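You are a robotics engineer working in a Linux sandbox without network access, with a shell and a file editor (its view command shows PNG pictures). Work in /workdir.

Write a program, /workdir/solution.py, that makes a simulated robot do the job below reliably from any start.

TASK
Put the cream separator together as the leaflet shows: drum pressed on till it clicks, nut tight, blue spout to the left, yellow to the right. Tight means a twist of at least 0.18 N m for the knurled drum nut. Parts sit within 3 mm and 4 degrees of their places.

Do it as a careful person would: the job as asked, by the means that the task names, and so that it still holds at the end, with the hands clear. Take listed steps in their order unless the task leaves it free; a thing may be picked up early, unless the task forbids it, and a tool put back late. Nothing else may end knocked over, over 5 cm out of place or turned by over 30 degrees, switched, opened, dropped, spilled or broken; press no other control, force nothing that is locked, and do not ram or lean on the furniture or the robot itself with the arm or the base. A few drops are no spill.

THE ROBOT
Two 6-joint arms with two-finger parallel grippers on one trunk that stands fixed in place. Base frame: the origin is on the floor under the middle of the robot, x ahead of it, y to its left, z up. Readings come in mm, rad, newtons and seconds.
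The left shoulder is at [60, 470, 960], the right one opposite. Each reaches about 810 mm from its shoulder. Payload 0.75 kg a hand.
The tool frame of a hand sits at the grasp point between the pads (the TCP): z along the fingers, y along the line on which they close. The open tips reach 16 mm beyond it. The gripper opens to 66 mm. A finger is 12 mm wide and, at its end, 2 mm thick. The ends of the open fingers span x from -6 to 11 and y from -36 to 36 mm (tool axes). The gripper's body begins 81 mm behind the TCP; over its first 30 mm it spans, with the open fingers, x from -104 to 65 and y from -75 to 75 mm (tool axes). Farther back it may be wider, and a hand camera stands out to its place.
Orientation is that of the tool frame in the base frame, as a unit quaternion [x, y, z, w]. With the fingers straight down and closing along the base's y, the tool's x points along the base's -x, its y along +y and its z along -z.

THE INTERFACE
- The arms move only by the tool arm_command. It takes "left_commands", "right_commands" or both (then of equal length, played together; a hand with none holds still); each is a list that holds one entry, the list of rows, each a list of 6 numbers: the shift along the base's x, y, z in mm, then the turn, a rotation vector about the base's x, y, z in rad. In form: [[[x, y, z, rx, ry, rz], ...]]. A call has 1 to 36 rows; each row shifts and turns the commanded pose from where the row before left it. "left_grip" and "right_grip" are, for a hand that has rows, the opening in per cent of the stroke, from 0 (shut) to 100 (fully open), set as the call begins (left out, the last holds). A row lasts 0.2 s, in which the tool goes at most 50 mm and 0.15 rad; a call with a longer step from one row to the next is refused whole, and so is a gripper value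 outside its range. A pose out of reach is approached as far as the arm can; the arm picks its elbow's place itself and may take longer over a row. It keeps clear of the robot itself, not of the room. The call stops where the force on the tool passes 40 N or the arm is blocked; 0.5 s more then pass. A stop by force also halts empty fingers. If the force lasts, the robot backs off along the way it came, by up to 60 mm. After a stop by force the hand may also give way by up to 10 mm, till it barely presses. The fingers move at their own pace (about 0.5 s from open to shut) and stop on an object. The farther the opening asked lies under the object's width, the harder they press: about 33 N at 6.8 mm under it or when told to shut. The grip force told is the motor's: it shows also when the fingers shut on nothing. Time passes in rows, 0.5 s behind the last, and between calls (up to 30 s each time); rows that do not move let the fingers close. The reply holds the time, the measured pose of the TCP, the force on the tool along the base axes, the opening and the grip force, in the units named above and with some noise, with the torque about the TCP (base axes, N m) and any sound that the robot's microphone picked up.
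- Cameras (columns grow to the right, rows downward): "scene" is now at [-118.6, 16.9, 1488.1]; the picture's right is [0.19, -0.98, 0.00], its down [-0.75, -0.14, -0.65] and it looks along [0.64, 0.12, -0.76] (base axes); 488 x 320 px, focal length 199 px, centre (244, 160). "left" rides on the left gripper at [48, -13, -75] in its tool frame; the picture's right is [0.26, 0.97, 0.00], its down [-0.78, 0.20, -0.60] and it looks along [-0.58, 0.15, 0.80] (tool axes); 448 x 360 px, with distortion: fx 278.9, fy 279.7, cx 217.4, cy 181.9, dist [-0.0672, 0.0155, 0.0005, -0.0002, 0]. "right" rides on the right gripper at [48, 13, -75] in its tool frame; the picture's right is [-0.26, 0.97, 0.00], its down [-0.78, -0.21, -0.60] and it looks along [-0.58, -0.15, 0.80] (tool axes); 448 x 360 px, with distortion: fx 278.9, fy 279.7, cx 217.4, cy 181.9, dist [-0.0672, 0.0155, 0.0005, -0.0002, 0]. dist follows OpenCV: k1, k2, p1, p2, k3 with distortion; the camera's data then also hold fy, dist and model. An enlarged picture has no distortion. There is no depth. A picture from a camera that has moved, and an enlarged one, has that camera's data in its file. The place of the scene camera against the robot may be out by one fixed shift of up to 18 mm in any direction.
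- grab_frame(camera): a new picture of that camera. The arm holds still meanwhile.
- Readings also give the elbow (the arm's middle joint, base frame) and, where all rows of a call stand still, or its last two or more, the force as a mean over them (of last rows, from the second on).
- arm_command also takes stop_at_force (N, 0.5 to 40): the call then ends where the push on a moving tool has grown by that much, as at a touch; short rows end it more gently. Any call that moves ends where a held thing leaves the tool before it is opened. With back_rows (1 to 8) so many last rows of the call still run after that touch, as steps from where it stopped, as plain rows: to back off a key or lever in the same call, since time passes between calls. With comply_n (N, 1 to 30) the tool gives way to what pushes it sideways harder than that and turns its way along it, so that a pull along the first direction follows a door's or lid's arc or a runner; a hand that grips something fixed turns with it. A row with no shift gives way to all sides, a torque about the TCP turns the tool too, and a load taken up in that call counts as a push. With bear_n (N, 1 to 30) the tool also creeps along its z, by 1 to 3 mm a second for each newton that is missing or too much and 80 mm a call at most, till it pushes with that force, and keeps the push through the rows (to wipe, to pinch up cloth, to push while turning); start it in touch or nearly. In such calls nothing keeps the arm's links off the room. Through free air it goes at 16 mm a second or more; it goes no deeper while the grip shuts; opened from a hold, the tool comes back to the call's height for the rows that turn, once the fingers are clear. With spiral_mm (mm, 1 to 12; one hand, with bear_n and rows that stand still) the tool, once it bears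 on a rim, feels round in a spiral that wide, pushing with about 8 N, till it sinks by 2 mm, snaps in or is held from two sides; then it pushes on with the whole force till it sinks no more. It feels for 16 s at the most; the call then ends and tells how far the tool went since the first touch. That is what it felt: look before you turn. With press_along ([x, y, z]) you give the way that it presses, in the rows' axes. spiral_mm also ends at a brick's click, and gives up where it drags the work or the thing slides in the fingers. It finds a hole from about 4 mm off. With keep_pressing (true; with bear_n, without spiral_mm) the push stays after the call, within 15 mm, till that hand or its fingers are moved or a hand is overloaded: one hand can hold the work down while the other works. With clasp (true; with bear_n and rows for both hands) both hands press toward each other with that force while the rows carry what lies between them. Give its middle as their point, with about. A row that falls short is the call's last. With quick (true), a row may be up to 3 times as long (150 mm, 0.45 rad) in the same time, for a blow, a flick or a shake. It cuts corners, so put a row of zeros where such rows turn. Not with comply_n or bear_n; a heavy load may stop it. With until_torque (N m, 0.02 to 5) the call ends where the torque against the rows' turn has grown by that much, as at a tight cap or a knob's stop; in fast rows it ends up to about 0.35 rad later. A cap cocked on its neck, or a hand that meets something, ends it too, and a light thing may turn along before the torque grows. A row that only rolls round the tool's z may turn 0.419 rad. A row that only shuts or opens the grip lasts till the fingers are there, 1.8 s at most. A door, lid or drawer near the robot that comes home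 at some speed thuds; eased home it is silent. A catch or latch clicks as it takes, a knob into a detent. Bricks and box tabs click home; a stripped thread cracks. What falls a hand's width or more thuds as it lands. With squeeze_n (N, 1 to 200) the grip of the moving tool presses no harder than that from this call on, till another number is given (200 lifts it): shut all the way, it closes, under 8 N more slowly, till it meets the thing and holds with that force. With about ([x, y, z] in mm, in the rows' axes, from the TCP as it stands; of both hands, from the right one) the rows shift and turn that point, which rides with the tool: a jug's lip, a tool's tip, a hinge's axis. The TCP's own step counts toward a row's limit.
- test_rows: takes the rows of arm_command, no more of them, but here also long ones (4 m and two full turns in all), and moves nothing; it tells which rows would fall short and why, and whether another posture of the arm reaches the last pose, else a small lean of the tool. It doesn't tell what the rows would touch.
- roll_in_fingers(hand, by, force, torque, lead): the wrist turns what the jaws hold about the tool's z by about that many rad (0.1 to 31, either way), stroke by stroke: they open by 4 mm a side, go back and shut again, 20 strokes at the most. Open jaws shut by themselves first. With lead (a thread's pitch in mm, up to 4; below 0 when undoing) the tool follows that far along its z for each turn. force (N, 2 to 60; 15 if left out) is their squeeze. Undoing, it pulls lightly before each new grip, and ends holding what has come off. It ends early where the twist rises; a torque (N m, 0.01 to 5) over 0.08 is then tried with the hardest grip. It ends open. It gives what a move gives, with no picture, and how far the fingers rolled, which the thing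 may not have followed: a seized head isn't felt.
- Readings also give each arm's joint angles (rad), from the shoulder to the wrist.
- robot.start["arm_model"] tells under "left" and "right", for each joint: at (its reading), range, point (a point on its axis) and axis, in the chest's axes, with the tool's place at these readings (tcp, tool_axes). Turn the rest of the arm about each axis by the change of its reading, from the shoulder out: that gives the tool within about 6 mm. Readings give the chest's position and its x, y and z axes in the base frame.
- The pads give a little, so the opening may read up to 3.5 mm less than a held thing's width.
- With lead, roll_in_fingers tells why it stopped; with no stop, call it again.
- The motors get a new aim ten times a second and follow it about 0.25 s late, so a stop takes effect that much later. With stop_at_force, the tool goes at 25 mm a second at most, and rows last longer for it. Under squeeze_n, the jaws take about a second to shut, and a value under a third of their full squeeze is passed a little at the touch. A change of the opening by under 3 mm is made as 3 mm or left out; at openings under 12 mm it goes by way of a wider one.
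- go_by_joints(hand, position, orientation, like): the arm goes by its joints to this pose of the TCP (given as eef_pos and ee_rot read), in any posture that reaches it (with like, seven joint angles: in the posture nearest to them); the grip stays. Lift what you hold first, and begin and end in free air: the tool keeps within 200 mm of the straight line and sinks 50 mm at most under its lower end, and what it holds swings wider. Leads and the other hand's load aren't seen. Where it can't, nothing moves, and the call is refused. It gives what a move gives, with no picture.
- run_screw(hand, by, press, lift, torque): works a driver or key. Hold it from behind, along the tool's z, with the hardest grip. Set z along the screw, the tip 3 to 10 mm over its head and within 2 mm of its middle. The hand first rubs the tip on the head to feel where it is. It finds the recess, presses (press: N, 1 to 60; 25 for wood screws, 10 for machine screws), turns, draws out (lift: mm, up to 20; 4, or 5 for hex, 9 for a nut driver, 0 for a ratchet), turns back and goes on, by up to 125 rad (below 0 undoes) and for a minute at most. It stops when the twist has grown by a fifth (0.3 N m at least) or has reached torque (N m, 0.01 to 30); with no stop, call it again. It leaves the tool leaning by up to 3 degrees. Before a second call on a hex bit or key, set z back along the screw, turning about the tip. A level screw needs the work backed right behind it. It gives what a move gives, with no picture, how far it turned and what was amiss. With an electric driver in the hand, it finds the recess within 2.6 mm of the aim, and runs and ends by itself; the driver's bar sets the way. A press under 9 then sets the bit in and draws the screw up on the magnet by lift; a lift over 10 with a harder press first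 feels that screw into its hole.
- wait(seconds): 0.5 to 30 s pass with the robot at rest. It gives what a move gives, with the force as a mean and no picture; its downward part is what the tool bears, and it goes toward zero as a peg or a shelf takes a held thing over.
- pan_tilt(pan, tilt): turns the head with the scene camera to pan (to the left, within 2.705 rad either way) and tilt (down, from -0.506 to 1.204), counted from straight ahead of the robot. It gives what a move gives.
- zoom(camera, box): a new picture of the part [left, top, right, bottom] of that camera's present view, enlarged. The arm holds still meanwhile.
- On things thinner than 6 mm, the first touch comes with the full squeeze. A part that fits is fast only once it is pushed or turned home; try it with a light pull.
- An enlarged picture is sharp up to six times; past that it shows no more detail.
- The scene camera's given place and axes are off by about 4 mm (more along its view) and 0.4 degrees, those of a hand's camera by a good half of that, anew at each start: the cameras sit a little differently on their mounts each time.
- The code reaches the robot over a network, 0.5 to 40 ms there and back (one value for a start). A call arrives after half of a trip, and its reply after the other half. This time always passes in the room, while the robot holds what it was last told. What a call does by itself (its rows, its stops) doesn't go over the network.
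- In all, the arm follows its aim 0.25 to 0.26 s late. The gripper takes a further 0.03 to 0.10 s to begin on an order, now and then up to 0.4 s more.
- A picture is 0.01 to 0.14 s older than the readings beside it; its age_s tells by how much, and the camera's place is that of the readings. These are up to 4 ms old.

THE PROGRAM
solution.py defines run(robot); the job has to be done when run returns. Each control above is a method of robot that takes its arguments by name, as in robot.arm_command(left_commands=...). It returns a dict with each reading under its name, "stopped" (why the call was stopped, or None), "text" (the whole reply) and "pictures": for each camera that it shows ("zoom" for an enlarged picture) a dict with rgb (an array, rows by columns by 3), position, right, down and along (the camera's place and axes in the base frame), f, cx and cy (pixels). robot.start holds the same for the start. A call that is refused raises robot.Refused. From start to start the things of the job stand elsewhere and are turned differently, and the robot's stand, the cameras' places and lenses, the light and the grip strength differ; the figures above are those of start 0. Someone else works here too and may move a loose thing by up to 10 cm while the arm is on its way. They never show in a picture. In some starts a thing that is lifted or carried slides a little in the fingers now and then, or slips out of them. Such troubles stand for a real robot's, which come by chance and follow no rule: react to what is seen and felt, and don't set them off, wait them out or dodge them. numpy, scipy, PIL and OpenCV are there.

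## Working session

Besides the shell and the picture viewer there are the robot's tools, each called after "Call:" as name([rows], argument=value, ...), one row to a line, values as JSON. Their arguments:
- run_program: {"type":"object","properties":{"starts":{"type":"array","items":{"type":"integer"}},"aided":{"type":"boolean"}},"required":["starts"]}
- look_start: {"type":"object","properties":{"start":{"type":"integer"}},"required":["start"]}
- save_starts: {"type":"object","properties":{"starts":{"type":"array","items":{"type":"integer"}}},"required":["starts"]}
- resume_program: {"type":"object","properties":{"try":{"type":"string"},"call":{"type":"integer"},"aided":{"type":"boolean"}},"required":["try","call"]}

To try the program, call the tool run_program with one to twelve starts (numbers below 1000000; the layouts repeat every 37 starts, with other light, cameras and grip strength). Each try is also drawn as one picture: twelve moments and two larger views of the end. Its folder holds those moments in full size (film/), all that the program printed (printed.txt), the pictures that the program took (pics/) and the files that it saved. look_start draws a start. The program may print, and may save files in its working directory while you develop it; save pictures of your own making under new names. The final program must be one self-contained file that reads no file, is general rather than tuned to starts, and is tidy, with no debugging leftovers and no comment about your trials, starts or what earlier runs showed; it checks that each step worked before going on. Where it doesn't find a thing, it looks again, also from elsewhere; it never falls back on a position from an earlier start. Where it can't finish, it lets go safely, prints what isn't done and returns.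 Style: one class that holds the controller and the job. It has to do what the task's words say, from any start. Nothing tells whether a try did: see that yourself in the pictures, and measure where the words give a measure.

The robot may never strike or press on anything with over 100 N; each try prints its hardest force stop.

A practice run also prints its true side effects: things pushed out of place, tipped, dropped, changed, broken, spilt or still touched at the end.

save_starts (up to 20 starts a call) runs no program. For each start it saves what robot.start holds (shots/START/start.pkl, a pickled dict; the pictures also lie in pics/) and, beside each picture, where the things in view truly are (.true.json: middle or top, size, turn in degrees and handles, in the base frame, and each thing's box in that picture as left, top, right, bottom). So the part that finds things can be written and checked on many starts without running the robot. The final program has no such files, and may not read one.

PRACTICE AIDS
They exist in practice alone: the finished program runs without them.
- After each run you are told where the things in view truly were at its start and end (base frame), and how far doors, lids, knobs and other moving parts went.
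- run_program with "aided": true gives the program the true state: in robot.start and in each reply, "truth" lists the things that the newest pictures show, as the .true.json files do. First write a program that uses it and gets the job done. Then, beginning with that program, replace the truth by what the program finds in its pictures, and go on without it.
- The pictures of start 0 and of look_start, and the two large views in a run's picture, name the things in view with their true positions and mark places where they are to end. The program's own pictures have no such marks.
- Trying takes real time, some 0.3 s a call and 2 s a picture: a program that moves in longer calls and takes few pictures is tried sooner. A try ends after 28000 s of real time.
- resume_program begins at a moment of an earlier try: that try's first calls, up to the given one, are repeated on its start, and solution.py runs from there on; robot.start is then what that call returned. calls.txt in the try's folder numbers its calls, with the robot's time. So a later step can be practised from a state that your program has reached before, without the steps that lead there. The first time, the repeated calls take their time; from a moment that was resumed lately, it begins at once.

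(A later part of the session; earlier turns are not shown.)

```bash
cd /workdir; awk '{printf "%s:%s:%s ", $1,$2,substr($4,1,4)}' runs/049_start257/calls.txt | fold -w 220 | head -80; cat mont.py
```

```text
1:4.0:arm_ 2:7.5:arm_ 3:8.7:pan_ 4:8.7:grab 5:8.8:zoom 6:8.8:zoom 7:8.8:zoom 8:8.8:zoom 9:8.9:zoom 10:8.9:zoom 11:37.4:arm_ 12:37.4:grab 13:39.9:arm_ 14:40.0:grab 15:42.8:arm_ 16:42.9:grab 17:47.6:arm_ 18:51.8:arm_ 19:51
.8:grab 20:54.1:arm_ 21:54.1:grab 22:57.1:arm_ 23:57.1:grab 24:62.0:arm_ 25:62.1:zoom 26:62.1:zoom 27:62.1:zoom 28:62.1:zoom 29:62.1:zoom 30:62.2:zoom 31:66.1:zoom 32:66.1:zoom 33:66.1:zoom 34:66.1:zoom 35:66.2:zoom 36:6
6.2:zoom 37:68.1:arm_ 38:73.2:arm_ 39:73.2:zoom 40:74.9:arm_ 41:74.9:zoom 42:76.1:arm_ 43:76.1:zoom 44:77.1:arm_ 45:78.0:arm_ 46:78.9:arm_ 47:79.7:arm_ 48:81.0:arm_ 49:82.2:arm_ 50:82.2:zoom 51:85.9:arm_ 52:91.4:arm_ 53:
92.3:arm_ 54:92.3:zoom 55:92.3:zoom 56:92.4:zoom 57:92.4:zoom 58:92.5:zoom 59:94.8:arm_ 60:94.8:zoom 61:94.8:zoom 62:94.9:zoom 63:94.9:zoom 64:95.0:zoom 65:96.1:arm_ 66:97.1:arm_ 67:98.0:arm_ 68:98.9:arm_ 69:99.6:arm_ 70
:100.9:arm_ 71:102.7:arm_ 72:102.7:zoom 73:102.7:zoom 74:102.8:zoom 75:102.8:zoom 76:102.8:zoom 77:103.3:zoom 78:103.3:zoom 79:103.3:zoom 80:103.4:zoom 81:103.4:zoom 82:103.4:zoom 83:109.1:arm_ 84:110.7:arm_ 85:113.6:arm
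_ 86:113.6:zoom 87:115.2:arm_ 88:115.2:zoom 89:116.4:arm_ 90:116.4:zoom 91:117.4:arm_ 92:118.5:arm_ 93:119.3:arm_ 94:121.6:arm_ 95:122.8:arm_ 96:122.8:zoom 97:126.6:arm_ 98:131.9:arm_ 99:131.9:zoom 100:131.9:zoom 101:132
.0:zoom 102:132.0:zoom 103:132.0:zoom 104:135.3:arm_ 105:136.3:arm_ 106:136.3:zoom 107:136.3:zoom 108:136.4:zoom 109:136.4:zoom 110:136.4:zoom 111:139.4:arm_ 112:139.4:zoom 113:139.4:zoom 114:139.5:zoom 115:139.5:zoom 11
6:139.6:zoom 117:141.2:arm_ 118:141.9:arm_ 119:143.2:arm_ 120:145.0:arm_ 121:145.0:zoom 122:145.1:zoom 123:145.1:zoom 124:145.2:zoom 125:145.2:zoom 126:145.7:zoom 127:145.7:zoom 128:145.7:zoom 129:145.7:zoom 130:145.8:zo
om 131:145.8:zoom 132:151.2:arm_ 133:152.8:arm_ 134:157.1:arm_ 135:157.1:zoom 136:158.7:arm_ 137:158.7:zoom 138:159.9:arm_ 139:159.9:zoom 140:160.9:arm_ 141:161.8:arm_ 142:162.6:arm_ 143:163.9:arm_ 144:165.2:arm_ 145:165
.3:zoom 146:170.7:arm_ 147:175.8:arm_ 148:175.8:zoom 149:175.9:zoom 150:175.9:zoom 151:176.0:zoom 152:176.0:zoom 153:178.4:arm_ 154:179.3:arm_ 155:180.2:arm_ 156:180.3:zoom 157:180.3:zoom 158:180.3:zoom 159:180.4:zoom 16
0:180.4:zoom 161:182.7:arm_ 162:182.7:zoom 163:182.7:zoom 164:182.8:zoom 165:182.8:zoom 166:182.8:zoom 167:184.1:arm_ 168:184.8:arm_ 169:186.1:arm_ 170:187.9:arm_ 171:187.9:zoom 172:187.9:zoom 173:188.0:zoom 174:188.0:zo
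om 175:188.1:zoom 176:188.6:zoom 177:188.6:zoom 178:188.6:zoom 179:188.6:zoom 180:188.7:zoom 181:188.7:zoom 182:193.9:arm_ 183:195.5:arm_ 184:198.2:arm_ 185:198.2:zoom 186:199.8:arm_ 187:199.9:zoom 188:201.1:arm_ 189:201
.1:zoom 190:201.9:arm_ 191:203.2:arm_ 192:204.4:arm_ 193:204.4:zoom 194:208.2:arm_ 195:213.4:arm_ 196:214.3:arm_ 197:214.3:zoom 198:214.4:zoom 199:214.4:zoom 200:214.5:zoom 201:214.5:zoom 202:216.0:arm_ 203:216.0:zoom 20
4:216.1:zoom 205:216.1:zoom 206:216.2:zoom 207:216.2:zoom 208:217.9:arm_ 209:217.9:zoom 210:218.0:zoom 211:218.0:zoom 212:218.1:zoom 213:218.1:zoom 214:219.4:arm_ 215:220.1:arm_ 216:221.4:arm_ 217:223.2:arm_ 218:223.2:zo
om 219:223.2:zoom 220:223.3:zoom 221:223.3:zoom 222:223.4:zoom 223:229.1:arm_ 224:234.2:arm_ 225:234.2:zoom 226:234.3:zoom 227:234.3:zoom 228:234.3:zoom 229:234.3:zoom 230:234.3:zoom 231:234.6:zoom 232:244.7:arm_ 233:244
.7:grab 234:246.2:arm_ 235:247.7:arm_ 236:248.6:arm_ 237:253.4:arm_ 238:253.5:zoom 239:255.3:arm_ 240:256.8:arm_ 241:258.1:arm_ 242:259.5:arm_ 243:260.8:arm_ 244:263.1:arm_ 245:263.1:zoom 246:264.0:arm_ 247:266.3:arm_ 24
8:268.8:arm_ 249:269.6:arm_ 250:270.9:arm_ 251:273.4:arm_ 252:273.4:zoom 253:274.2:arm_ 254:276.5:arm_ 255:279.2:arm_ 256:279.9:arm_ 257:281.0:arm_ 258:284.4:arm_ 259:284.4:zoom 260:285.5:arm_ 261:286.4:arm_ 262:287.1:ar
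m_ 263:289.6:arm_ 264:293.8:arm_ 265:294.6:arm_ 266:295.9:arm_ 267:300.0:arm_ 268:300.0:zoom 269:301.0:arm_ 270:301.9:arm_ 271:302.9:arm_ 272:303.6:arm_ 273:305.9:arm_ 274:310.0:arm_ 275:310.8:arm_ 276:312.1:arm_ 277:316
.2:arm_ 278:316.2:zoom 279:317.2:arm_ 280:318.1:arm_ 281:318.9:arm_ 282:321.2:arm_ 283:325.3:arm_ 284:326.0:arm_ 285:327.3:arm_ 286:331.5:arm_ 287:331.5:zoom 288:332.5:arm_ 289:333.4:arm_ 290:334.1:arm_ 291:336.5:arm_ 29
2:340.6:arm_ 293:341.4:arm_ 294:342.7:arm_ 295:346.9:arm_ 296:346.9:zoom 297:347.9:arm_ 298:348.6:arm_ 299:351.1:arm_ 300:355.3:arm_ 301:356.0:arm_ 302:357.3:arm_ 303:361.4:arm_ 304:361.4:zoom 305:362.4:arm_ 306:363.4:ar
m_ 307:364.1:arm_ 308:366.4:arm_ 309:370.7:arm_ 310:371.4:arm_ 311:372.8:arm_ 312:377.1:arm_ 313:377.1:zoom 314:378.1:arm_ 315:379.1:arm_ 316:380.0:arm_ 317:381.0:arm_ 318:381.9:arm_ 319:382.8:arm_ 320:383.5:arm_ 321:385
.9:arm_ 322:390.0:arm_ 323:390.7:arm_ 324:392.0:arm_ 325:396.1:arm_ 326:396.2:zoom 327:397.2:arm_ 328:398.1:arm_ 329:399.0:arm_ 330:399.9:arm_ 331:400.6:arm_ 332:403.0:arm_ 333:407.1:arm_ 334:407.8:arm_ 335:409.1:arm_ 33
6:413.3:arm_ 337:413.3:zoom 338:414.3:arm_ 339:415.2:arm_ 340:416.1:arm_ 341:416.9:arm_ 342:419.3:arm_ 343:423.4:arm_ 344:424.1:arm_ 345:425.4:arm_ 346:429.9:arm_ 347:429.9:zoom 348:430.9:arm_ 349:431.8:arm_ 350:432.5:ar
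m_ 351:435.0:arm_ 352:439.1:arm_ 353:439.9:arm_ 354:441.2:arm_ 355:445.4:arm_ 356:445.4:zoom 357:446.4:arm_ 358:447.4:arm_ 359:448.3:arm_ 360:449.0:arm_ 361:451.5:arm_ 362:455.6:arm_ 363:456.3:arm_ 364:457.6:arm_ 365:461
.8:arm_ 366:461.8:zoom 367:462.8:arm_ 368:463.9:arm_ 369:464.9:arm_ 370:465.8:arm_ 371:466.5:arm_ 372:469.0:arm_ 373:473.1:arm_ 374:473.9:arm_ 375:475.3:arm_ 376:479.4:arm_ 377:479.4:zoom 378:480.5:arm_ 379:481.4:arm_ 38
0:482.4:arm_ 381:483.1:arm_ 382:485.4:arm_ 383:489.5:arm_ 384:490.2:arm_ 385:491.6:arm_ 386:495.9:arm_ 387:495.9:zoom 388:496.9:arm_ 389:497.8:arm_ 390:498.7:arm_ 391:499.4:arm_ 392:501.8:arm_ 393:505.9:arm_ 394:506.6:ar
m_ 395:507.9:arm_ 396:512.1:arm_ 397:512.1:zoom 398:513.1:arm_ 399:514.0:arm_ 400:514.9:arm_ 401:515.6:arm_ 402:517.9:arm_ 403:522.1:arm_ 404:522.8:arm_ 405:524.1:arm_ 406:528.2:arm_ 407:528.2:zoom 408:529.2:arm_ 409:530
.1:arm_ 410:531.1:arm_ 411:532.0:arm_ 412:532.7:arm_ 413:535.2:arm_ 414:539.3:arm_ 415:540.3:arm_ 416:541.6:arm_ 417:545.7:arm_ 418:545.7:zoom 419:546.7:arm_ 420:547.6:arm_ 421:548.5:arm_ 422:549.5:arm_ 423:550.4:arm_ 42
4:551.1:arm_ 425:553.4:arm_ 426:557.5:arm_ 427:558.3:arm_ 428:559.6:arm_ 429:563.9:arm_ 430:563.9:zoom 431:564.9:arm_ 432:565.8:arm_ 433:566.8:arm_ 434:567.7:arm_ 435:568.6:arm_ 436:569.3:arm_ 437:571.8:arm_ 438:576.0:ar
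m_ 439:576.7:arm_ 440:577.8:arm_ 441:582.1:arm_ 442:582.1:zoom 443:583.1:arm_ 444:584.0:arm_ 445:585.0:arm_ 446:585.9:arm_ 447:586.8:arm_ 448:587.6:arm_ 449:589.9:arm_ 450:594.2:arm_ 451:594.9:arm_ 452:596.2:arm_ 453:599
.3:arm_ 454:599.3:zoom 455:600.4:arm_ 456:601.3:arm_ 457:602.2:arm_ 458:603.1:arm_ 459:604.0:arm_ 460:604.7:arm_ 461:606.0:arm_ 462:607.4:arm_ 463:608.7:arm_ 464:610.0:arm_ 465:611.7:arm_ 466:614.8:arm_ 467:614.9:zoom 46
8:615.9:arm_ 469:616.8:arm_ 470:617.7:arm_ 471:618.6:arm_ 472:619.4:arm_ 473:621.7:arm_ 474:625.8:arm_ 475:626.5:arm_ 476:627.8:arm_ 477:631.0:arm_ 478:631.0:zoom 479:632.0:arm_ 480:632.9:arm_ 481:634.0:arm_ 482:635.0:ar
m_ 483:635.7:arm_ 484:637.0:arm_ 485:638.3:arm_ 486:639.6:arm_ 487:641.0:arm_ 488:642.5:arm_ 489:645.6:arm_ 490:645.6:zoom 491:646.7:arm_ 492:647.6:arm_ 493:648.5:arm_ 494:649.4:arm_ 495:650.1:arm_ 496:652.7:arm_ 497:656
.8:arm_ 498:657.5:arm_ 499:658.8:arm_ 500:662.0:arm_ 501:662.0:zoom 502:663.0:arm_ 503:664.1:arm_ 504:665.0:arm_ 505:666.0:arm_ 506:666.9:arm_ 507:667.6:arm_ 508:669.1:arm_ 509:670.4:arm_ 510:671.7:arm_ 511:673.1:arm_ 51
2:674.4:arm_ 513:677.5:arm_ 514:677.5:zoom 515:678.6:arm_ 516:679.5:arm_ 517:680.4:arm_ 518:681.3:arm_ 519:682.2:arm_ 520:683.0:arm_ 521:685.5:arm_ 522:689.5:arm_ 523:690.2:arm_ 524:691.8:arm_ 525:693.3:arm_ 526:695.0:ar
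m_ 527:701.2:arm_ 528:706.0:arm_ 529:706.0:zoom 530:706.0:zoom 531:706.0:zoom 532:706.0:zoom 533:706.1:zoom 534:706.1:zoom 535:706.4:zoom 536:715.7:arm_ 537:715.7:grab 538:716.9:arm_ 539:718.5:arm_ 540:719.4:arm_ 541:724
.1:arm_ 542:724.1:zoom 543:726.0:arm_ 544:727.5:arm_ 545:728.9:arm_ 546:730.2:arm_ 547:731.6:arm_ 548:733.9:arm_ 549:733.9:zoom 550:735.0:arm_ 551:735.7:arm_ 552:738.0:arm_ 553:740.6:arm_ 554:741.3:arm_ 555:742.6:arm_ 55
6:745.1:arm_ 557:745.1:zoom 558:745.9:arm_ 559:747.2:arm_ 560:748.5:arm_ 561:749.9:arm_ 562:751.2:arm_ 563:752.5:arm_ 564:754.4:arm_ 565:754.4:zoom 566:755.4:arm_ 567:756.1:arm_ 568:757.5:arm_ 569:758.8:arm_ 570:760.1:ar
m_ 571:761.4:arm_ 572:762.7:arm_ 573:764.4:arm_ 574:766.2:arm_ 575:772.5:arm_ 576:777.3:arm_ 577:777.4:zoom 578:777.4:zoom 579:777.4:zoom 580:777.4:zoom 581:777.4:zoom 582:777.5:zoom 583:777.8:zoom 584:777.8:zoom 585:777
.9:zoom 586:777.9:zoom 587:777.9:zoom 588:777.9:zoom 589:777.9:zoom 590:780.7:zoom 591:780.8:zoom 592:780.8:zoom 593:780.8:zoom 594:780.8:zoom 595:780.8:zoom 596:782.7:arm_ 597:787.6:arm_ 598:787.6:grab 599:789.2:arm_ 60
0:789.3:grab 601:790.4:arm_ 602:790.5:grab 603:791.5:arm_ 604:792.6:arm_ 605:793.3:arm_ 606:794.6:arm_ 607:795.8:arm_ 608:795.8:grab 609:803.7:arm_ 610:808.5:arm_ 611:809.5:arm_ 612:810.5:arm_ 613:810.5:zoom 614:810.5:zo
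om 615:810.6:zoom 616:810.6:zoom 617:810.7:grab 618:812.2:arm_ 619:812.2:zoom 620:812.3:zoom 621:812.3:zoom 622:812.4:zoom 623:812.4:grab 624:814.8:arm_ 625:815.7:arm_ 626:815.7:zoom 627:815.8:zoom 628:815.8:zoom 629:815
.9:zoom 630:815.9:grab 631:818.0:arm_ 632:818.1:zoom 633:818.1:zoom 634:818.1:zoom 635:818.2:zoom 636:818.2:grab 637:819.6:arm_ 638:820.3:arm_ 639:821.6:arm_ 640:823.4:arm_ 641:823.4:zoom 642:823.4:zoom 643:823.5:zoom 64
4:823.5:zoom 645:823.5:zoom 646:824.2:zoom 647:824.2:zoom 648:824.2:zoom 649:824.3:zoom 650:824.3:zoom 651:824.3:zoom 652:829.3:arm_ 653:830.8:arm_ 654:834.3:arm_ 655:834.3:grab 656:835.9:arm_ 657:835.9:grab 658:837.1:ar
m_ 659:837.2:grab 660:838.2:arm_ 661:839.1:arm_ 662:839.8:arm_ 663:841.1:arm_ 664:842.3:arm_ 665:842.3:grab 666:846.9:arm_ 667:852.4:arm_ 668:853.3:arm_ 669:853.3:zoom 670:853.3:zoom 671:853.4:zoom 672:853.4:zoom 673:853
.5:grab 674:855.7:arm_ 675:856.6:arm_ 676:857.5:arm_ 677:858.4:arm_ 678:858.4:zoom 679:858.5:zoom 680:858.5:zoom 681:858.6:zoom 682:858.6:grab 683:860.5:arm_ 684:860.5:zoom 685:860.6:zoom 686:860.6:zoom 687:860.7:zoom 68
8:860.7:grab 689:862.0:arm_ 690:862.9:arm_ 691:863.9:arm_ 692:864.8:arm_ 693:865.5:arm_ 694:866.8:arm_ 695:868.6:arm_ 696:868.6:zoom 697:868.6:zoom 698:868.7:zoom 699:868.7:zoom 700:868.7:grab 701:869.4:zoom 702:869.4:zo
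om 703:869.5:zoom 704:869.5:zoom 705:869.5:zoom 706:869.5:zoom 707:875.0:arm_ 708:878.3:arm_ 709:878.3:zoom 710:879.9:arm_ 711:879.9:grab 712:881.1:arm_ 713:881.1:grab 714:882.1:arm_ 715:883.2:arm_ 716:884.2:arm_ 717:885
.1:arm_ 718:886.0:arm_ 719:886.7:arm_ 720:888.0:arm_ 721:889.2:arm_ 722:889.2:grab 723:893.9:arm_ 724:899.1:arm_ 725:900.0:arm_ 726:900.0:zoom 727:900.1:zoom 728:900.1:zoom 729:900.2:zoom 730:900.2:grab 731:901.7:arm_ 73
2:901.7:zoom 733:901.8:zoom 734:901.8:zoom 735:901.9:zoom 736:901.9:grab 737:903.8:arm_ 738:903.8:zoom 739:903.8:zoom 740:903.9:zoom 741:903.9:zoom 742:903.9:grab 743:905.2:arm_ 744:906.1:arm_ 745:906.9:arm_ 746:908.2:ar
m_ 747:909.9:arm_ 748:910.0:zoom 749:910.0:zoom 750:910.0:zoom 751:910.1:zoom 752:910.1:zoom 753:910.8:zoom 754:910.8:zoom 755:910.8:zoom 756:910.8:zoom 757:910.8:zoom 758:910.9:zoom 759:916.3:arm_ 760:917.9:arm_ 761:925
.6:arm_ 762:926.5:arm_ 763:926.5:zoom 764:928.1:arm_ 765:928.2:zoom 766:929.4:arm_ 767:929.4:zoom 768:930.4:arm_ 769:931.3:arm_ 770:932.2:arm_ 771:933.1:arm_ 772:934.5:arm_ 773:935.6:arm_ 774:935.6:zoom 775:943.5:arm_ 77
6:945.2:arm_ 777:949.7:arm_ 778:950.6:arm_ 779:951.5:arm_ 780:951.6:zoom 781:951.6:zoom 782:951.7:zoom 783:951.7:zoom 784:951.7:zoom 785:953.2:arm_ 786:954.1:arm_ 787:955.0:arm_ 788:955.1:zoom 789:955.1:zoom 790:955.1:zo
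om 791:955.2:zoom 792:955.2:zoom 793:956.8:arm_ 794:956.8:zoom 795:956.9:zoom 796:956.9:zoom 797:957.0:zoom 798:957.0:zoom 799:958.2:arm_ 800:959.1:arm_ 801:960.0:arm_ 802:961.0:arm_ 803:961.9:arm_ 804:962.6:arm_ 805:963
.9:arm_ 806:965.6:arm_ 807:965.7:zoom 808:965.7:zoom 809:965.7:zoom 810:965.8:zoom 811:965.8:zoom 812:966.3:zoom 813:966.4:zoom 814:966.4:zoom 815:966.4:zoom 816:966.4:zoom 817:966.4:zoom 818:971.5:arm_ 819:973.0:arm_ 82
0:977.0:arm_ 821:977.0:grab 822:978.6:arm_ 823:978.6:grab 824:980.0:arm_ 825:980.0:grab 826:981.0:arm_ 827:981.9:arm_ 828:982.8:arm_ 829:983.7:arm_ 830:984.7:arm_ 831:985.4:arm_ 832:986.7:arm_ 833:987.9:arm_ 834:987.9:gr
ab 835:994.4:arm_ 836:998.6:arm_ 837:999.5:arm_ 838:1000.4:arm_ 839:1001.3:arm_ 840:1002.4:arm_ 841:1002.5:zoom 842:1002.5:zoom 843:1002.5:zoom 844:1002.6:grab 845:1002.6:zoom 846:1004.6:arm_ 847:1004.6:zoom 848:1004.7:z
oom 849:1004.7:zoom 850:1004.8:grab 851:1004.8:zoom 852:1006.0:arm_ 853:1006.9:arm_ 854:1007.0:zoom 855:1007.0:zoom 856:1007.0:zoom 857:1007.1:grab 858:1007.1:zoom 859:1008.3:arm_ 860:1009.2:arm_ 861:1010.1:arm_ 862:1010
.9:arm_ 863:1012.2:arm_ 864:1013.9:arm_ 865:1013.9:zoom 866:1014.0:zoom 867:1014.0:zoom 868:1014.0:grab 869:1014.1:zoom 870:1014.6:zoom 871:1014.6:zoom 872:1014.6:zoom 873:1014.7:zoom 874:1014.7:zoom 875:1014.7:zoom 876:
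1017.0:zoom 877:1017.0:zoom 878:1017.0:zoom 879:1017.0:zoom 880:1017.1:zoom 881:1017.1:zoom 882:1023.0:arm_ 883:1027.1:arm_ 884:1028.6:arm_ 885:1033.3:arm_ 886:1033.4:grab 887:1044.2:arm_ 888:1048.1:arm_ 889:1048.1:grab 
890:1057.6:arm_ 891:1061.0:arm_ 892:1061.0:grab 893:1071.1:arm_ 894:1077.2:arm_ 895:1077.2:grab 896:1088.1:arm_ 897:1094.2:arm_ 898:1094.2:grab 899:1105.9:arm_ 900:1108.5:arm_ 901:1108.5:grab 902:1117.3:arm_ 903:1122.3:a
rm_ 904:1122.3:grab 905:1133.5:arm_ 906:1137.0:arm_ 907:1137.0:grab 908:1146.3:arm_ import sys
from PIL import Image, ImageDraw
# usage: mont.py out cols scale files...
out=sys.argv[1]; cols=int(sys.argv[2]); sc=float(sys.argv[3]); fs=sys.argv[4:]
ims=[Image.open(f).convert('RGB') for f in fs]
ims=[im.resize((int(im.width*sc),int(im.height*sc)),Image.LANCZOS) for im in ims]
w=max(i.width for i in ims); h=max(i.height for i in ims)
rows=(len(ims)+cols-1)//cols
M=Image.new('RGB',(w*cols,h*rows))
d=ImageDraw.Draw(M)
for k,im in enumerate(ims):
    M.paste(im,((k%cols)*w,(k//cols)*h)); d.text(((k%cols)*w+2,(k//cols)*h+2),'/'.join(fs[k].split('/')[-1:]),fill=(255,255,0))
M.save(out)
```

```bash
cd /workdir; P=runs/049_start257/pics; ls $P/*.png | head -30 | xargs -n1 basename | tr '\n' ' '; echo; ls $P/*.png | tail -24 | xargs -n1 basename | tr '\n' ' '; python mont.py /tmp/a.png 4 0.9 $(ls $P/*.png | tail -8); python mont.py /tmp/b.png 4 0.8 $(ls $P/*.png | head -16)
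```

```text
000_left.png 000_right.png 000_scene.png 005_scene.png 006_zoom.png 007_zoom.png 008_zoom.png 009_zoom.png 010_zoom.png 011_zoom.png 014_left.png 016_left.png 019_left.png 023_right.png 025_right.png 028_right.png 030_zoom.png 031_zoom.png 032_zoom.png 033_zoom.png 035_zoom.png 036_zoom.png 037_zoom.png 038_zoom.png 039_zoom.png 040_zoom.png 041_zoom.png 042_zoom.png 047_zoom.png 049_zoom.png 
919_zoom.png 920_zoom.png 921_left.png 922_zoom.png 923_zoom.png 924_zoom.png 925_zoom.png 926_zoom.png 927_zoom.png 928_zoom.png 929_zoom.png 930_zoom.png 931_zoom.png 932_zoom.png 933_zoom.png 934_zoom.png 939_left.png 942_right.png 946_left.png 949_right.png 952_left.png 955_right.png 959_left.png 962_right.png 
```

View /tmp/a.png

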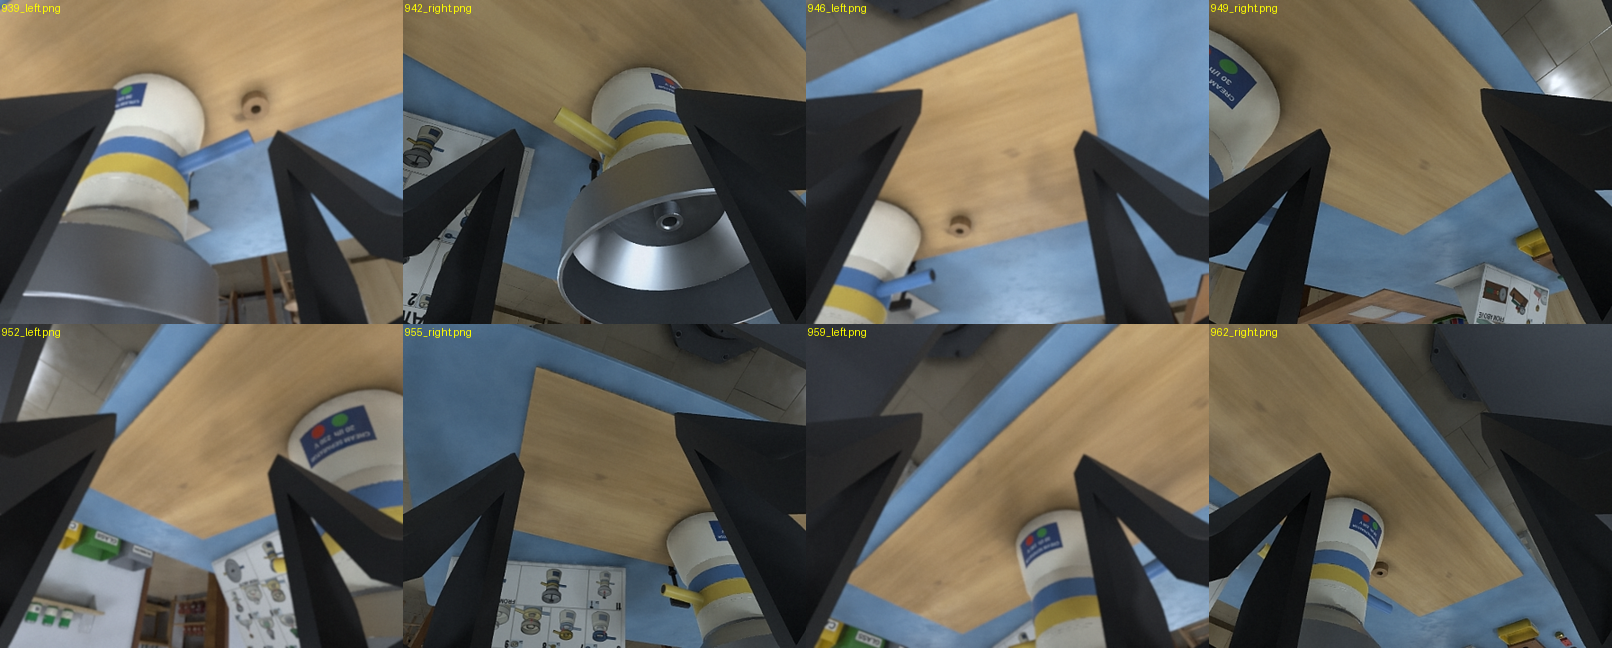

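View /tmp/b.png

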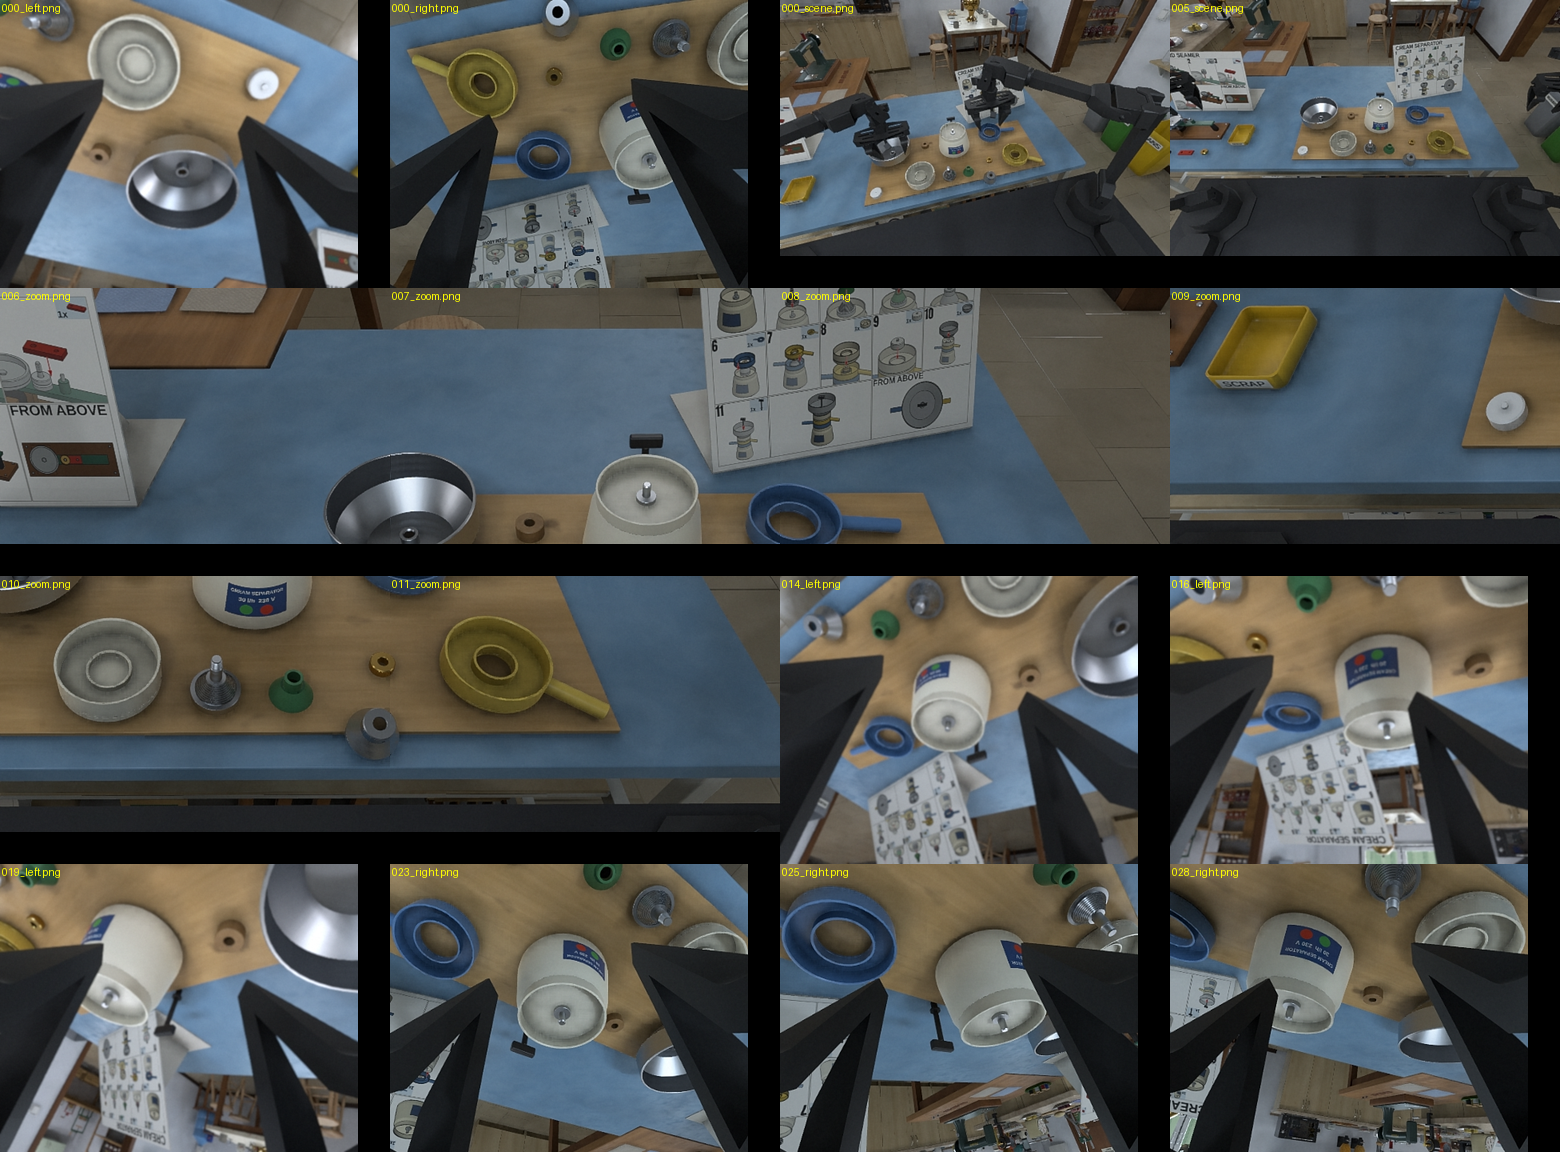

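```bash
cd /workdir; cat src/i_plan.py; cat src/d_consts.py
```

```text
    # ------------------------------------------------------------ planning

    def seat(self, name):
        """A part's place: on the axis of the part which takes it or, within its play, halfway to the motor's."""
        guide = GUIDES[name] if GUIDES.get(name) in self.seated else "motor"
        middle = (self.pose(guide if name in (*TIGHT_FITS, "float") else "motor") + self.pose(guide))[:2, 3] / 2
        return frame((*middle, self.pose("motor")[2, 3] + SEATS[name]), (0, 0, HEADINGS.get(name, 0) + self.facing))

    def rest(self, name):
        """Where a part comes to rest when it is set on: the nut stays at the top of its thread."""
        return raised(self.seat(name), THREAD * (name == "nut"))

    def goals(self, name):
        """The poses in which a part may be set on the separator, with what speaks against each."""
        seat = self.rest(name)
        if name == "stopper":
            return [(seat @ turn, 0 if i % 18 == 0 else 20) for i, turn in enumerate(TURNS)]
        return [(raised(seat, FLOAT_DROP * (name == "float")), 0)]

    def stages(self, name, terrain):
        """Poses on free parts of the board where a part can be put down to be taken anew."""
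        attitudes = TURNS[:1] if name in ROUND else TURNS[::3]
        if name == "stopper":
            attitudes = [*TURNS[:18:2], *(attitudes @ LYING[0])]
        elif lean(self.pose(name)) > 0.8:
            attitudes = [*attitudes, *(TURNS[::3] @ frame(turn=untwist(self.pose(name))[3:]))]
        board, found = self.pose("board")[:3, 3], []
        for x, y in itertools.product(np.arange(-140, 70, 25), np.arange(-330, 331, 30)):
            for attitude in attitudes:
                shift = board + (x, y, -moved(attitude, DENSE[name])[:, 2].min())
                points = moved(attitude, SPARSE[name][:400]) + shift
                foot = points[points[:, 2] < board[2] + 3]
                if ((abs(foot - board)[:, :2] < BOARD_HALF + (15 if name in WIDE else -8)).all()
                        and terrain.wide[map_cells(points)].max() < board[2] + 13):
                    found.append(frame(shift) @ attitude)
        found.sort(key=lambda pose: pose[0, 3] + 0.4 * abs(pose[1, 3]))
        toppled = name == "stopper" and lean(self.pose(name)) > 0.8
        return [(found[i], 8.0 if toppled and lean(found[i]) < 0.8 else 4.0)
                for i in self.random.permutation(min(len(found), 800))[:150]]

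    @staticmethod
    def hover_height(name, pose, terrain):
        """How far a part has to rise from a pose to be free of what is under it or reaches through it."""
        points = moved(pose, np.vstack([SPARSE[name], SHAPES[name][0].centre]))
        return max(terrain.narrow[map_cells(points)].max() - points[:, 2].min(), 5) + 9

    def way_in(self, hand, tool, kind, terrain, part):
        """The pose from which the open hand can come straight to a grip on a part's points, if there is one."""
        points = self.hand_points(hand, kind.opening)
        there = moved(tool, points)
        if (there[:, 2] < terrain.narrow[map_cells(there)]).any() or touches(hand, tool, kind.opening, part):
            return None
        for upward in (0, 0.6, 3):
            away = unit(upward * UP - tool[:3, 2])
            poses = [frame(way * away) @ tool for way in range(9, 46, 9)]
            path = self.line(hand, tool, poses[-1])
            if (path is not None and within_range(path[-1])
                    and all(self.clearance(hand, q, points, terrain.narrow) > 0 for q in path)
                    and not any(touches(hand, pose, kind.opening, part) for pose in poses)):
                return poses[-1]
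        return None

    def terminal(self, name, pose, cost, terrain, picking=False):
        """A pose of a part at one end of a move, with what speaks against each hand, kind of grip and turn there."""
        kinds = grips_of(name, self.covered(name))
        tools = pose @ np.array([kind.ready if picking else kind.tools for kind in kinds])
        rises = (0, 0 if self.covered(name) else self.hover_height(name, pose, terrain))
        costs = np.array([sum(strain(self.solve(hand, raised(tools, rise))) for rise in rises) for hand in SIDE])
        costs += np.array([[np.inf if kind.slewed and pose[2, 2] < 0.9 else kind.cost] for kind in kinds])
        return Record(pose=pose, kinds=kinds, tools=tools, terrain=terrain, tried=set(),
                      costs=np.where(tools[..., 2, 2] > -0.05, np.inf, costs / 2 + cost))

    def cheapest_way(self, name, layers):
        """The cheapest clear way of a part by one end out of each layer, if there is one.

        Gives its cost and, for picking up and putting down in turn, the end and the grip: hand, kind and turn.
        """
        def pooled(costs):
            return costs.min(-1, keepdims=True) if name in ROUND else costs

        def step(end, grip):
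            return end, ((*grip[:2], end.costs[grip[:2]].argmin()) if name in ROUND else grip)

        def clear(end, grip):
            if grip not in end.tried:
                end.tried.add(grip)
                if self.way_in(list(SIDE)[grip[0]], end.tools[grip[1:]], end.kinds[grip[1]], end.terrain,
                               moved(end.pose, DENSE[name])) is None:
                    end.costs[grip] = np.inf
            return end.costs[grip] < np.inf

        for _ in range(4000):
            onward = [pooled(np.array([end.costs for end in layers[-1]]))]
            for ends in layers[-2:0:-1]:
                costs = pooled(np.array([end.costs for end in ends]))
                onward.insert(0, costs + (costs + onward[0].min(0)).min((1, 2, 3), keepdims=True))
            end, steps = layers[0][0], []
            cost = (pooled(end.costs) + onward[0].min(0)).min()
            if cost == np.inf:
                break
            for ends, costs in zip(layers[1:], onward):
                grip = np.unravel_index((pooled(end.costs) + costs.min(0)).argmin(), costs.shape[1:])
                steps.append(step(end, grip))
                end = ends[costs[(slice(None), *grip)].argmin()]
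                steps.append(step(end, grip))
            if all(clear(*step) for step in steps):
                return cost, steps
        return np.inf, []

    def plan(self, name, limit, before=(), after=(), whim=0.0, failed=()):
        """A part's next move: straight to the separator if that costs under a limit, else the cheapest way.

        Points that are to be kept clear of may be given for the time before it is taken, and after.
        A whim adds chance to the costs, and a hand costs more for each time that it is listed as having failed,
        so that a move isn't tried in the same way again and again.
        """
        later = self.terrain(without=name, extra=after)
        start = self.terminal(name, self.pose(name), 0, self.terrain(without=name, extra=before), True)
        start.costs += whim * self.random.random(start.costs.shape[:2] + (1,))
        start.costs += [[[2.5 * failed.count(hand)]] for hand in SIDE]
        goals = [self.terminal(name, *goal, later) for goal in self.goals(name)]
        cost, steps = self.cheapest_way(name, [[start], goals]) if limit else (np.inf, [])
        stages = [self.terminal(name, *stage, later) for stage in self.stages(name, later)] if cost > limit else []
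        for count in (1, 2):
            if stages and (count == 1 or not steps):
                cost, steps = min((cost, steps), self.cheapest_way(name, [[start], *[stages] * count, goals]),
                                  key=lambda way: way[0])
        if not steps:
            return None
        (_, (hand, kind, turn)), (end, (_, _, end_turn)) = steps[:2]
        hold, final = start.kinds[kind].tools[turn], len(steps) == 2
        return Record(name=name, hand=list(SIDE)[hand], kind=start.kinds[kind], start=start.pose, hold=hold,
                      tool=start.kinds[kind].ready[turn], final=final, cost=cost, watched=final or name == "stopper",
                      goal=end.tools[kind, end_turn] @ inv(hold))
# ---------------------------------------------------------------- the job

# The parts in the leaflet's order, each with the height of its foot over the motor's when it is on.
SEATS = {"drum": 106.5, "cone": 122.0, "cover": 118.0, "nut": 162.0, "blue spout": 112.0, "yellow spout": 138.0,
         "chamber": 164.0, "float": 180.0, "bowl": 200.0, "stopper": 208.2}
GUIDES = {"cone": "drum", "cover": "drum", "nut": "drum", "yellow spout": "blue spout", "chamber": "yellow spout",
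          "float": "chamber", "bowl": "chamber", "stopper": "bowl"}     # what centres a part, if not the motor
HEADINGS = {"blue spout": PI, "yellow spout": 0.0, "stopper": PI / 2}
# How far over its seat a part first meets a close fit.
GATES = {"drum": 18, "cone": 24, "cover": 16, "nut": 3, "blue spout": 14, "yellow spout": 7, "chamber": 7,
         "float": 4, "bowl": 6, "stopper": 18}
# Where round parts are held: distance of the place from the axis, its width, the opening for it,
# the height of the fingers' lowest point and of the place's top, and what speaks against it.
HOLDS = {"drum": [(0, 13.8, 34, 37, 55.7, 0)], "cone": [(0, 21.6, 40, 22.5, 34, 0)],
         "cover": [(0, 34.6, 53, 30.5, 43, 0)], "nut": [(0, 28.8, 46, 2.5, 11, 0)],
         "blue spout": [(58.5, 3, 22, 15, 32, 0)],
         "yellow spout": [(0, 50.2, 65, 13, 22.2, 0), (58.5, 3, 24, 15, 32, 0.5)],
         "chamber": [(58.6, 3, 26, 22, 42.3, 0)],
         "float": [(0, 43.2, 57, 10, 16, 0), (0, 8, 22, 20.2, 23.1, 6)], "bowl": [(90, 3.8, 30, 57, 83.5, 0)]}
WALL_BEARING = ((0, 0.5, 0.8), (-4.5, 2.4, -1.0))      # by the tool's tilt, how far ahead of the TCP a wall is gripped
TIGHT_FITS = {"drum": 2.5, "stopper": 15.0}     # parts that have to be pressed home, from how far over their seats
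FLOAT_DROP = 4.0                        # the float falls that far, so that no fingertip jams beside it in its well
THREAD, PITCH = 10.7, 1.75              # how far the nut is screwed down, in all and with each turn
TIGHT = 0.21                            # N m
LIGHT_GRIP, FIRM_GRIP = 8, 200          # limits for the squeeze, N
HOLD_DOWN = 22.0                        # N
RIM_PLACE = (-42, 0, 118.1)             # midway between where the open fingers lie on the motor's rim
LABEL_WIDTH = 1.05                      # the angle that the label spans on the motor
SQUEEZES = {"cone": 4}                  # N, for parts that give in a hard grip
BY_SIZE = ("bowl", "yellow spout", "blue spout", "chamber", "drum", "cover", "cone", "float", "nut", "stopper")
SPOUTS = ("blue spout", "yellow spout")
WIDE = (*SPOUTS, "chamber", "bowl")
STACK = list(SEATS)[4:]                 # the parts that sit loosely on each other
LYING = [about(0, 1.63), about(0, 1.41) @ about(2, PI / 2)]      # the stopper, its handle flat or on end
TIPPED = {"drum": [1.96], "cone": [1.99], "cover": [1.88], "nut": [PI / 2], "float": [PI / 2]}
PROPPED = (0.25, 0.5)                   # how a part may lean when it has fallen on another one
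ASKEW = (0.35, 0.7)                     # and when it has caught on its seat
DIRECT = 11.0                           # the cost up to which a part goes to its seat in one move
FIT = (2.2, 2.0, 2.8, 2.5)              # what a seated part may be off: mm sideways and upward, lean and turn
# How far from the axis a part may be set down, if not 2 mm: some can't be corrected by themselves later.
OFF_AXIS = {"float": 1.4, "bowl": 1.4, "stopper": 3.0}
TURNS = about(2, np.radians(np.arange(0, 360, 10)))
PARKED = {hand: np.array([0.25 * side, -0.55, 1.95, 0, 1.6, 0]) for hand, side in SIDE.items()}
# Ways out of a narrow place: how far up, and how far back toward the shoulder.
EXITS = ((0, 0), (25, 0), (50, 0), (50, 40), (90, 0), (90, 50), (90, 110), (140, 0), (140, 70), (140, 150), (200, 0),
         (200, 100), (200, 200), (270, 120), (30, 100))
# Where things are looked for: the motor in the base frame, the others from the board's middle.
MOTOR_ZONE = np.array([(380.0, -300), (720, 300)])
PARTS_ZONE = np.array([(-215.0, -530), (310, 530)])
LEAFLET_ZONE = np.array([(220.0, -500), (440, 200)])
MAP_CORNER, MAP_CELL, MAP_SHAPE = np.array([0.0, -900.0]), 2.0, (520, 900)

SCENE_ERROR = (12, 12, 12, 0.008, 0.008, 0.008)
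ARM_ERRORS = {"joints": (0.025, 0.025, 0.025, 0.06, 0.06, 0.06), "base": (15, 15, 12, 0.01, 0.01, 0.01),
              "mount": (2.5, 2.5, 2.5, 0.004, 0.004, 0.004), "slack": (0.6, 0.6, 0.6, 0.003, 0.003, 0.003)}
# Log colours against the board's: brightness, red over blue, green over both.
COLOURS = {"motor": (0.32, -0.42, -0.05), "drum": (-0.24, -0.46, -0.06), "cone": (-0.48, -0.55, 0.31),
           "cover": (-0.2, -0.4, -0.06), "nut": (-0.22, 0.41, 0.13), "blue spout": (-0.33, -1.11, -0.07),
           "yellow spout": (-0.24, 0.41, 0.24), "chamber": (0.23, -0.41, -0.04), "float": (0.44, -0.5, -0.07),
           "bowl": (-0.12, -0.55, -0.07), "stopper": (-0.68, -0.48, -0.06), "leaflet": (0.2, -0.5, -0.06)}
MATCHED, WELL_MATCHED = 0.4, 0.55       # share of an outline that lies on edges
# How far a part may have shifted and turned unseen: at rest, and in the hand (tool axes).
RESTING = (0.5, 0.5, 0.2, 0.004, 0.004, 0.004)
NUDGED = (6.0, 6.0, 2.0, 0.03, 0.03, 0.08)
MISJUDGED = (6.0, 6.0, 6.0, 0.03, 0.03, 0.08)
RELEASED = (1.0, 1.0, 2.5, 0.02, 0.02, 0.0)
GRIPPED = (2.0, 0.4, 2.0, 0.015, 0.04, 0.015)
HELD = (0.3, 0.1, 0.3, 0.003, 0.01, 0.003)
SLIPPED = (4.0, 0.5, 4.0, 0.04, 0.15, 0.04)
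SLID = (12.0, 0.5, 12.0, 0.04, 0.3, 0.04)
UNSTEADY = (5.0, 5.0, 4.0, 0.15, 0.15, 0.1)
SCREWED = (0.1, 0.1, 0.6, 0.003, 0.003, 0.0)
SUNK = (0.0, 0.0, 2.0, 0.0, 0.0, 0.0)   # the nut, on its thread
CREPT = (0.3, 0.3, 0.0, 0.0, 0.0, 0.0)  # the motor, on the board
PUSHED = (3.0, 3.0, 0.0, 0.0, 0.0, 0.0)
SHEAR = 0.5                             # a part of the stack, on the one under it


class Stuck(Exception):
    """The job can't go on."""


def round_grips(name):
    for radius, width, opening, floor, top, cost in HOLDS[name]:
        for tilt in np.radians(np.arange(0, 70 if radius else 115, 7.5)):
            pad = moved(tool_pointing(0, tilt), PAD)
            touching = pad[pad[:, 2] < pad[:, 2].min() + top - floor]
            middle = np.interp(tilt, *WALL_BEARING) if radius else touching[:, 0].mean()
            for side in {radius, -radius}:
                tools = TURNS @ frame((-middle, side, floor - pad[:, 2].min())) @ tool_pointing(0, tilt)
                yield Record(tools=tools, ready=tools, width=width, opening=opening, wall=radius, slewed=False,
                             cost=cost + 1.5 * tilt ** 2)


def stopper_grips():
    """Across the handle, along it, or by the stem. From a slewed hand the stopper turns into the grip."""
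    places = [((0, 0, 96), 12, 36 + 0.4 * abs(slew), 0, slew, abs(slew) / 5) for slew in range(-48, 49, 8)]
    places += [((-14, 0, 96), 12, 26 + 0.2 * abs(slew), 0, slew, 3 + abs(slew) / 5) for slew in range(-48, 49, 6)]
    places += [((0, 0, 96), 44, 64, 90 + turn, 0, 0.5 + abs(turn) / 6) for turn in (0, -14, 14)]
    places += [((0, 0, height), 9, 26, turn, 0, 3) for height in (70, 52, 34) for turn in range(0, 180, 15)]
    for (place, width, opening, turn, slew, cost), depth in itertools.product(places, (8, 3.5)):
        for tilt in np.radians(np.arange(0, 100, 5) if place[2] > 90 else np.arange(45, 136, 7.5)):
            tools, ready = (about(2, np.radians([turn, turn + 180])) @ frame(place) @ tool_pointing(heading, tilt)
                            @ frame((-3.5, 0, depth - 16)) for heading in (0, np.radians(slew)))
            yield Record(tools=tools, ready=ready, width=width, opening=opening, wall=0, slewed=slew != 0,
                         cost=cost + 0.5 * tilt ** 2 + (depth < 8))


def tube_grips(name):
    """Across the end of a spout's tube, to turn it where it sits."""
    body = SHAPES[name][1]
    end = moved(body.place, (body.profile[-1, 1] - 9) * UP)
    for tilt, roll in itertools.product(np.radians(np.arange(20, 80, 10)), np.radians(np.arange(-45, 46, 15))):
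        tools = frame(end, (0, roll, 0)) @ tool_pointing(PI / 2, tilt) @ TURNS[::18] @ frame((-3, 0, -4))
        yield Record(tools=tools, ready=tools, width=18.6, opening=38, wall=0, slewed=False,
                     cost=(tilt - 1) ** 2 + 3 * roll ** 2)


@functools.lru_cache(maxsize=None)
def grips_of(name, covered=False):
    """The kinds of grip on a part: tool poses in its axes at several turns, ready to shut and when shut."""
    if covered and name in SPOUTS:
        return list(tube_grips(name))
    return [kind for kind in (stopper_grips() if name == "stopper" else round_grips(name))
            if kind.wall or not touches("left", kind.tools[0], kind.width + 6, DENSE[name])]


def map_cells(points):
    cells = ((points[:, :2] - MAP_CORNER) / MAP_CELL).astype(int).clip(0, np.subtract(MAP_SHAPE, 1))
    return cells[:, 0], cells[:, 1]
```

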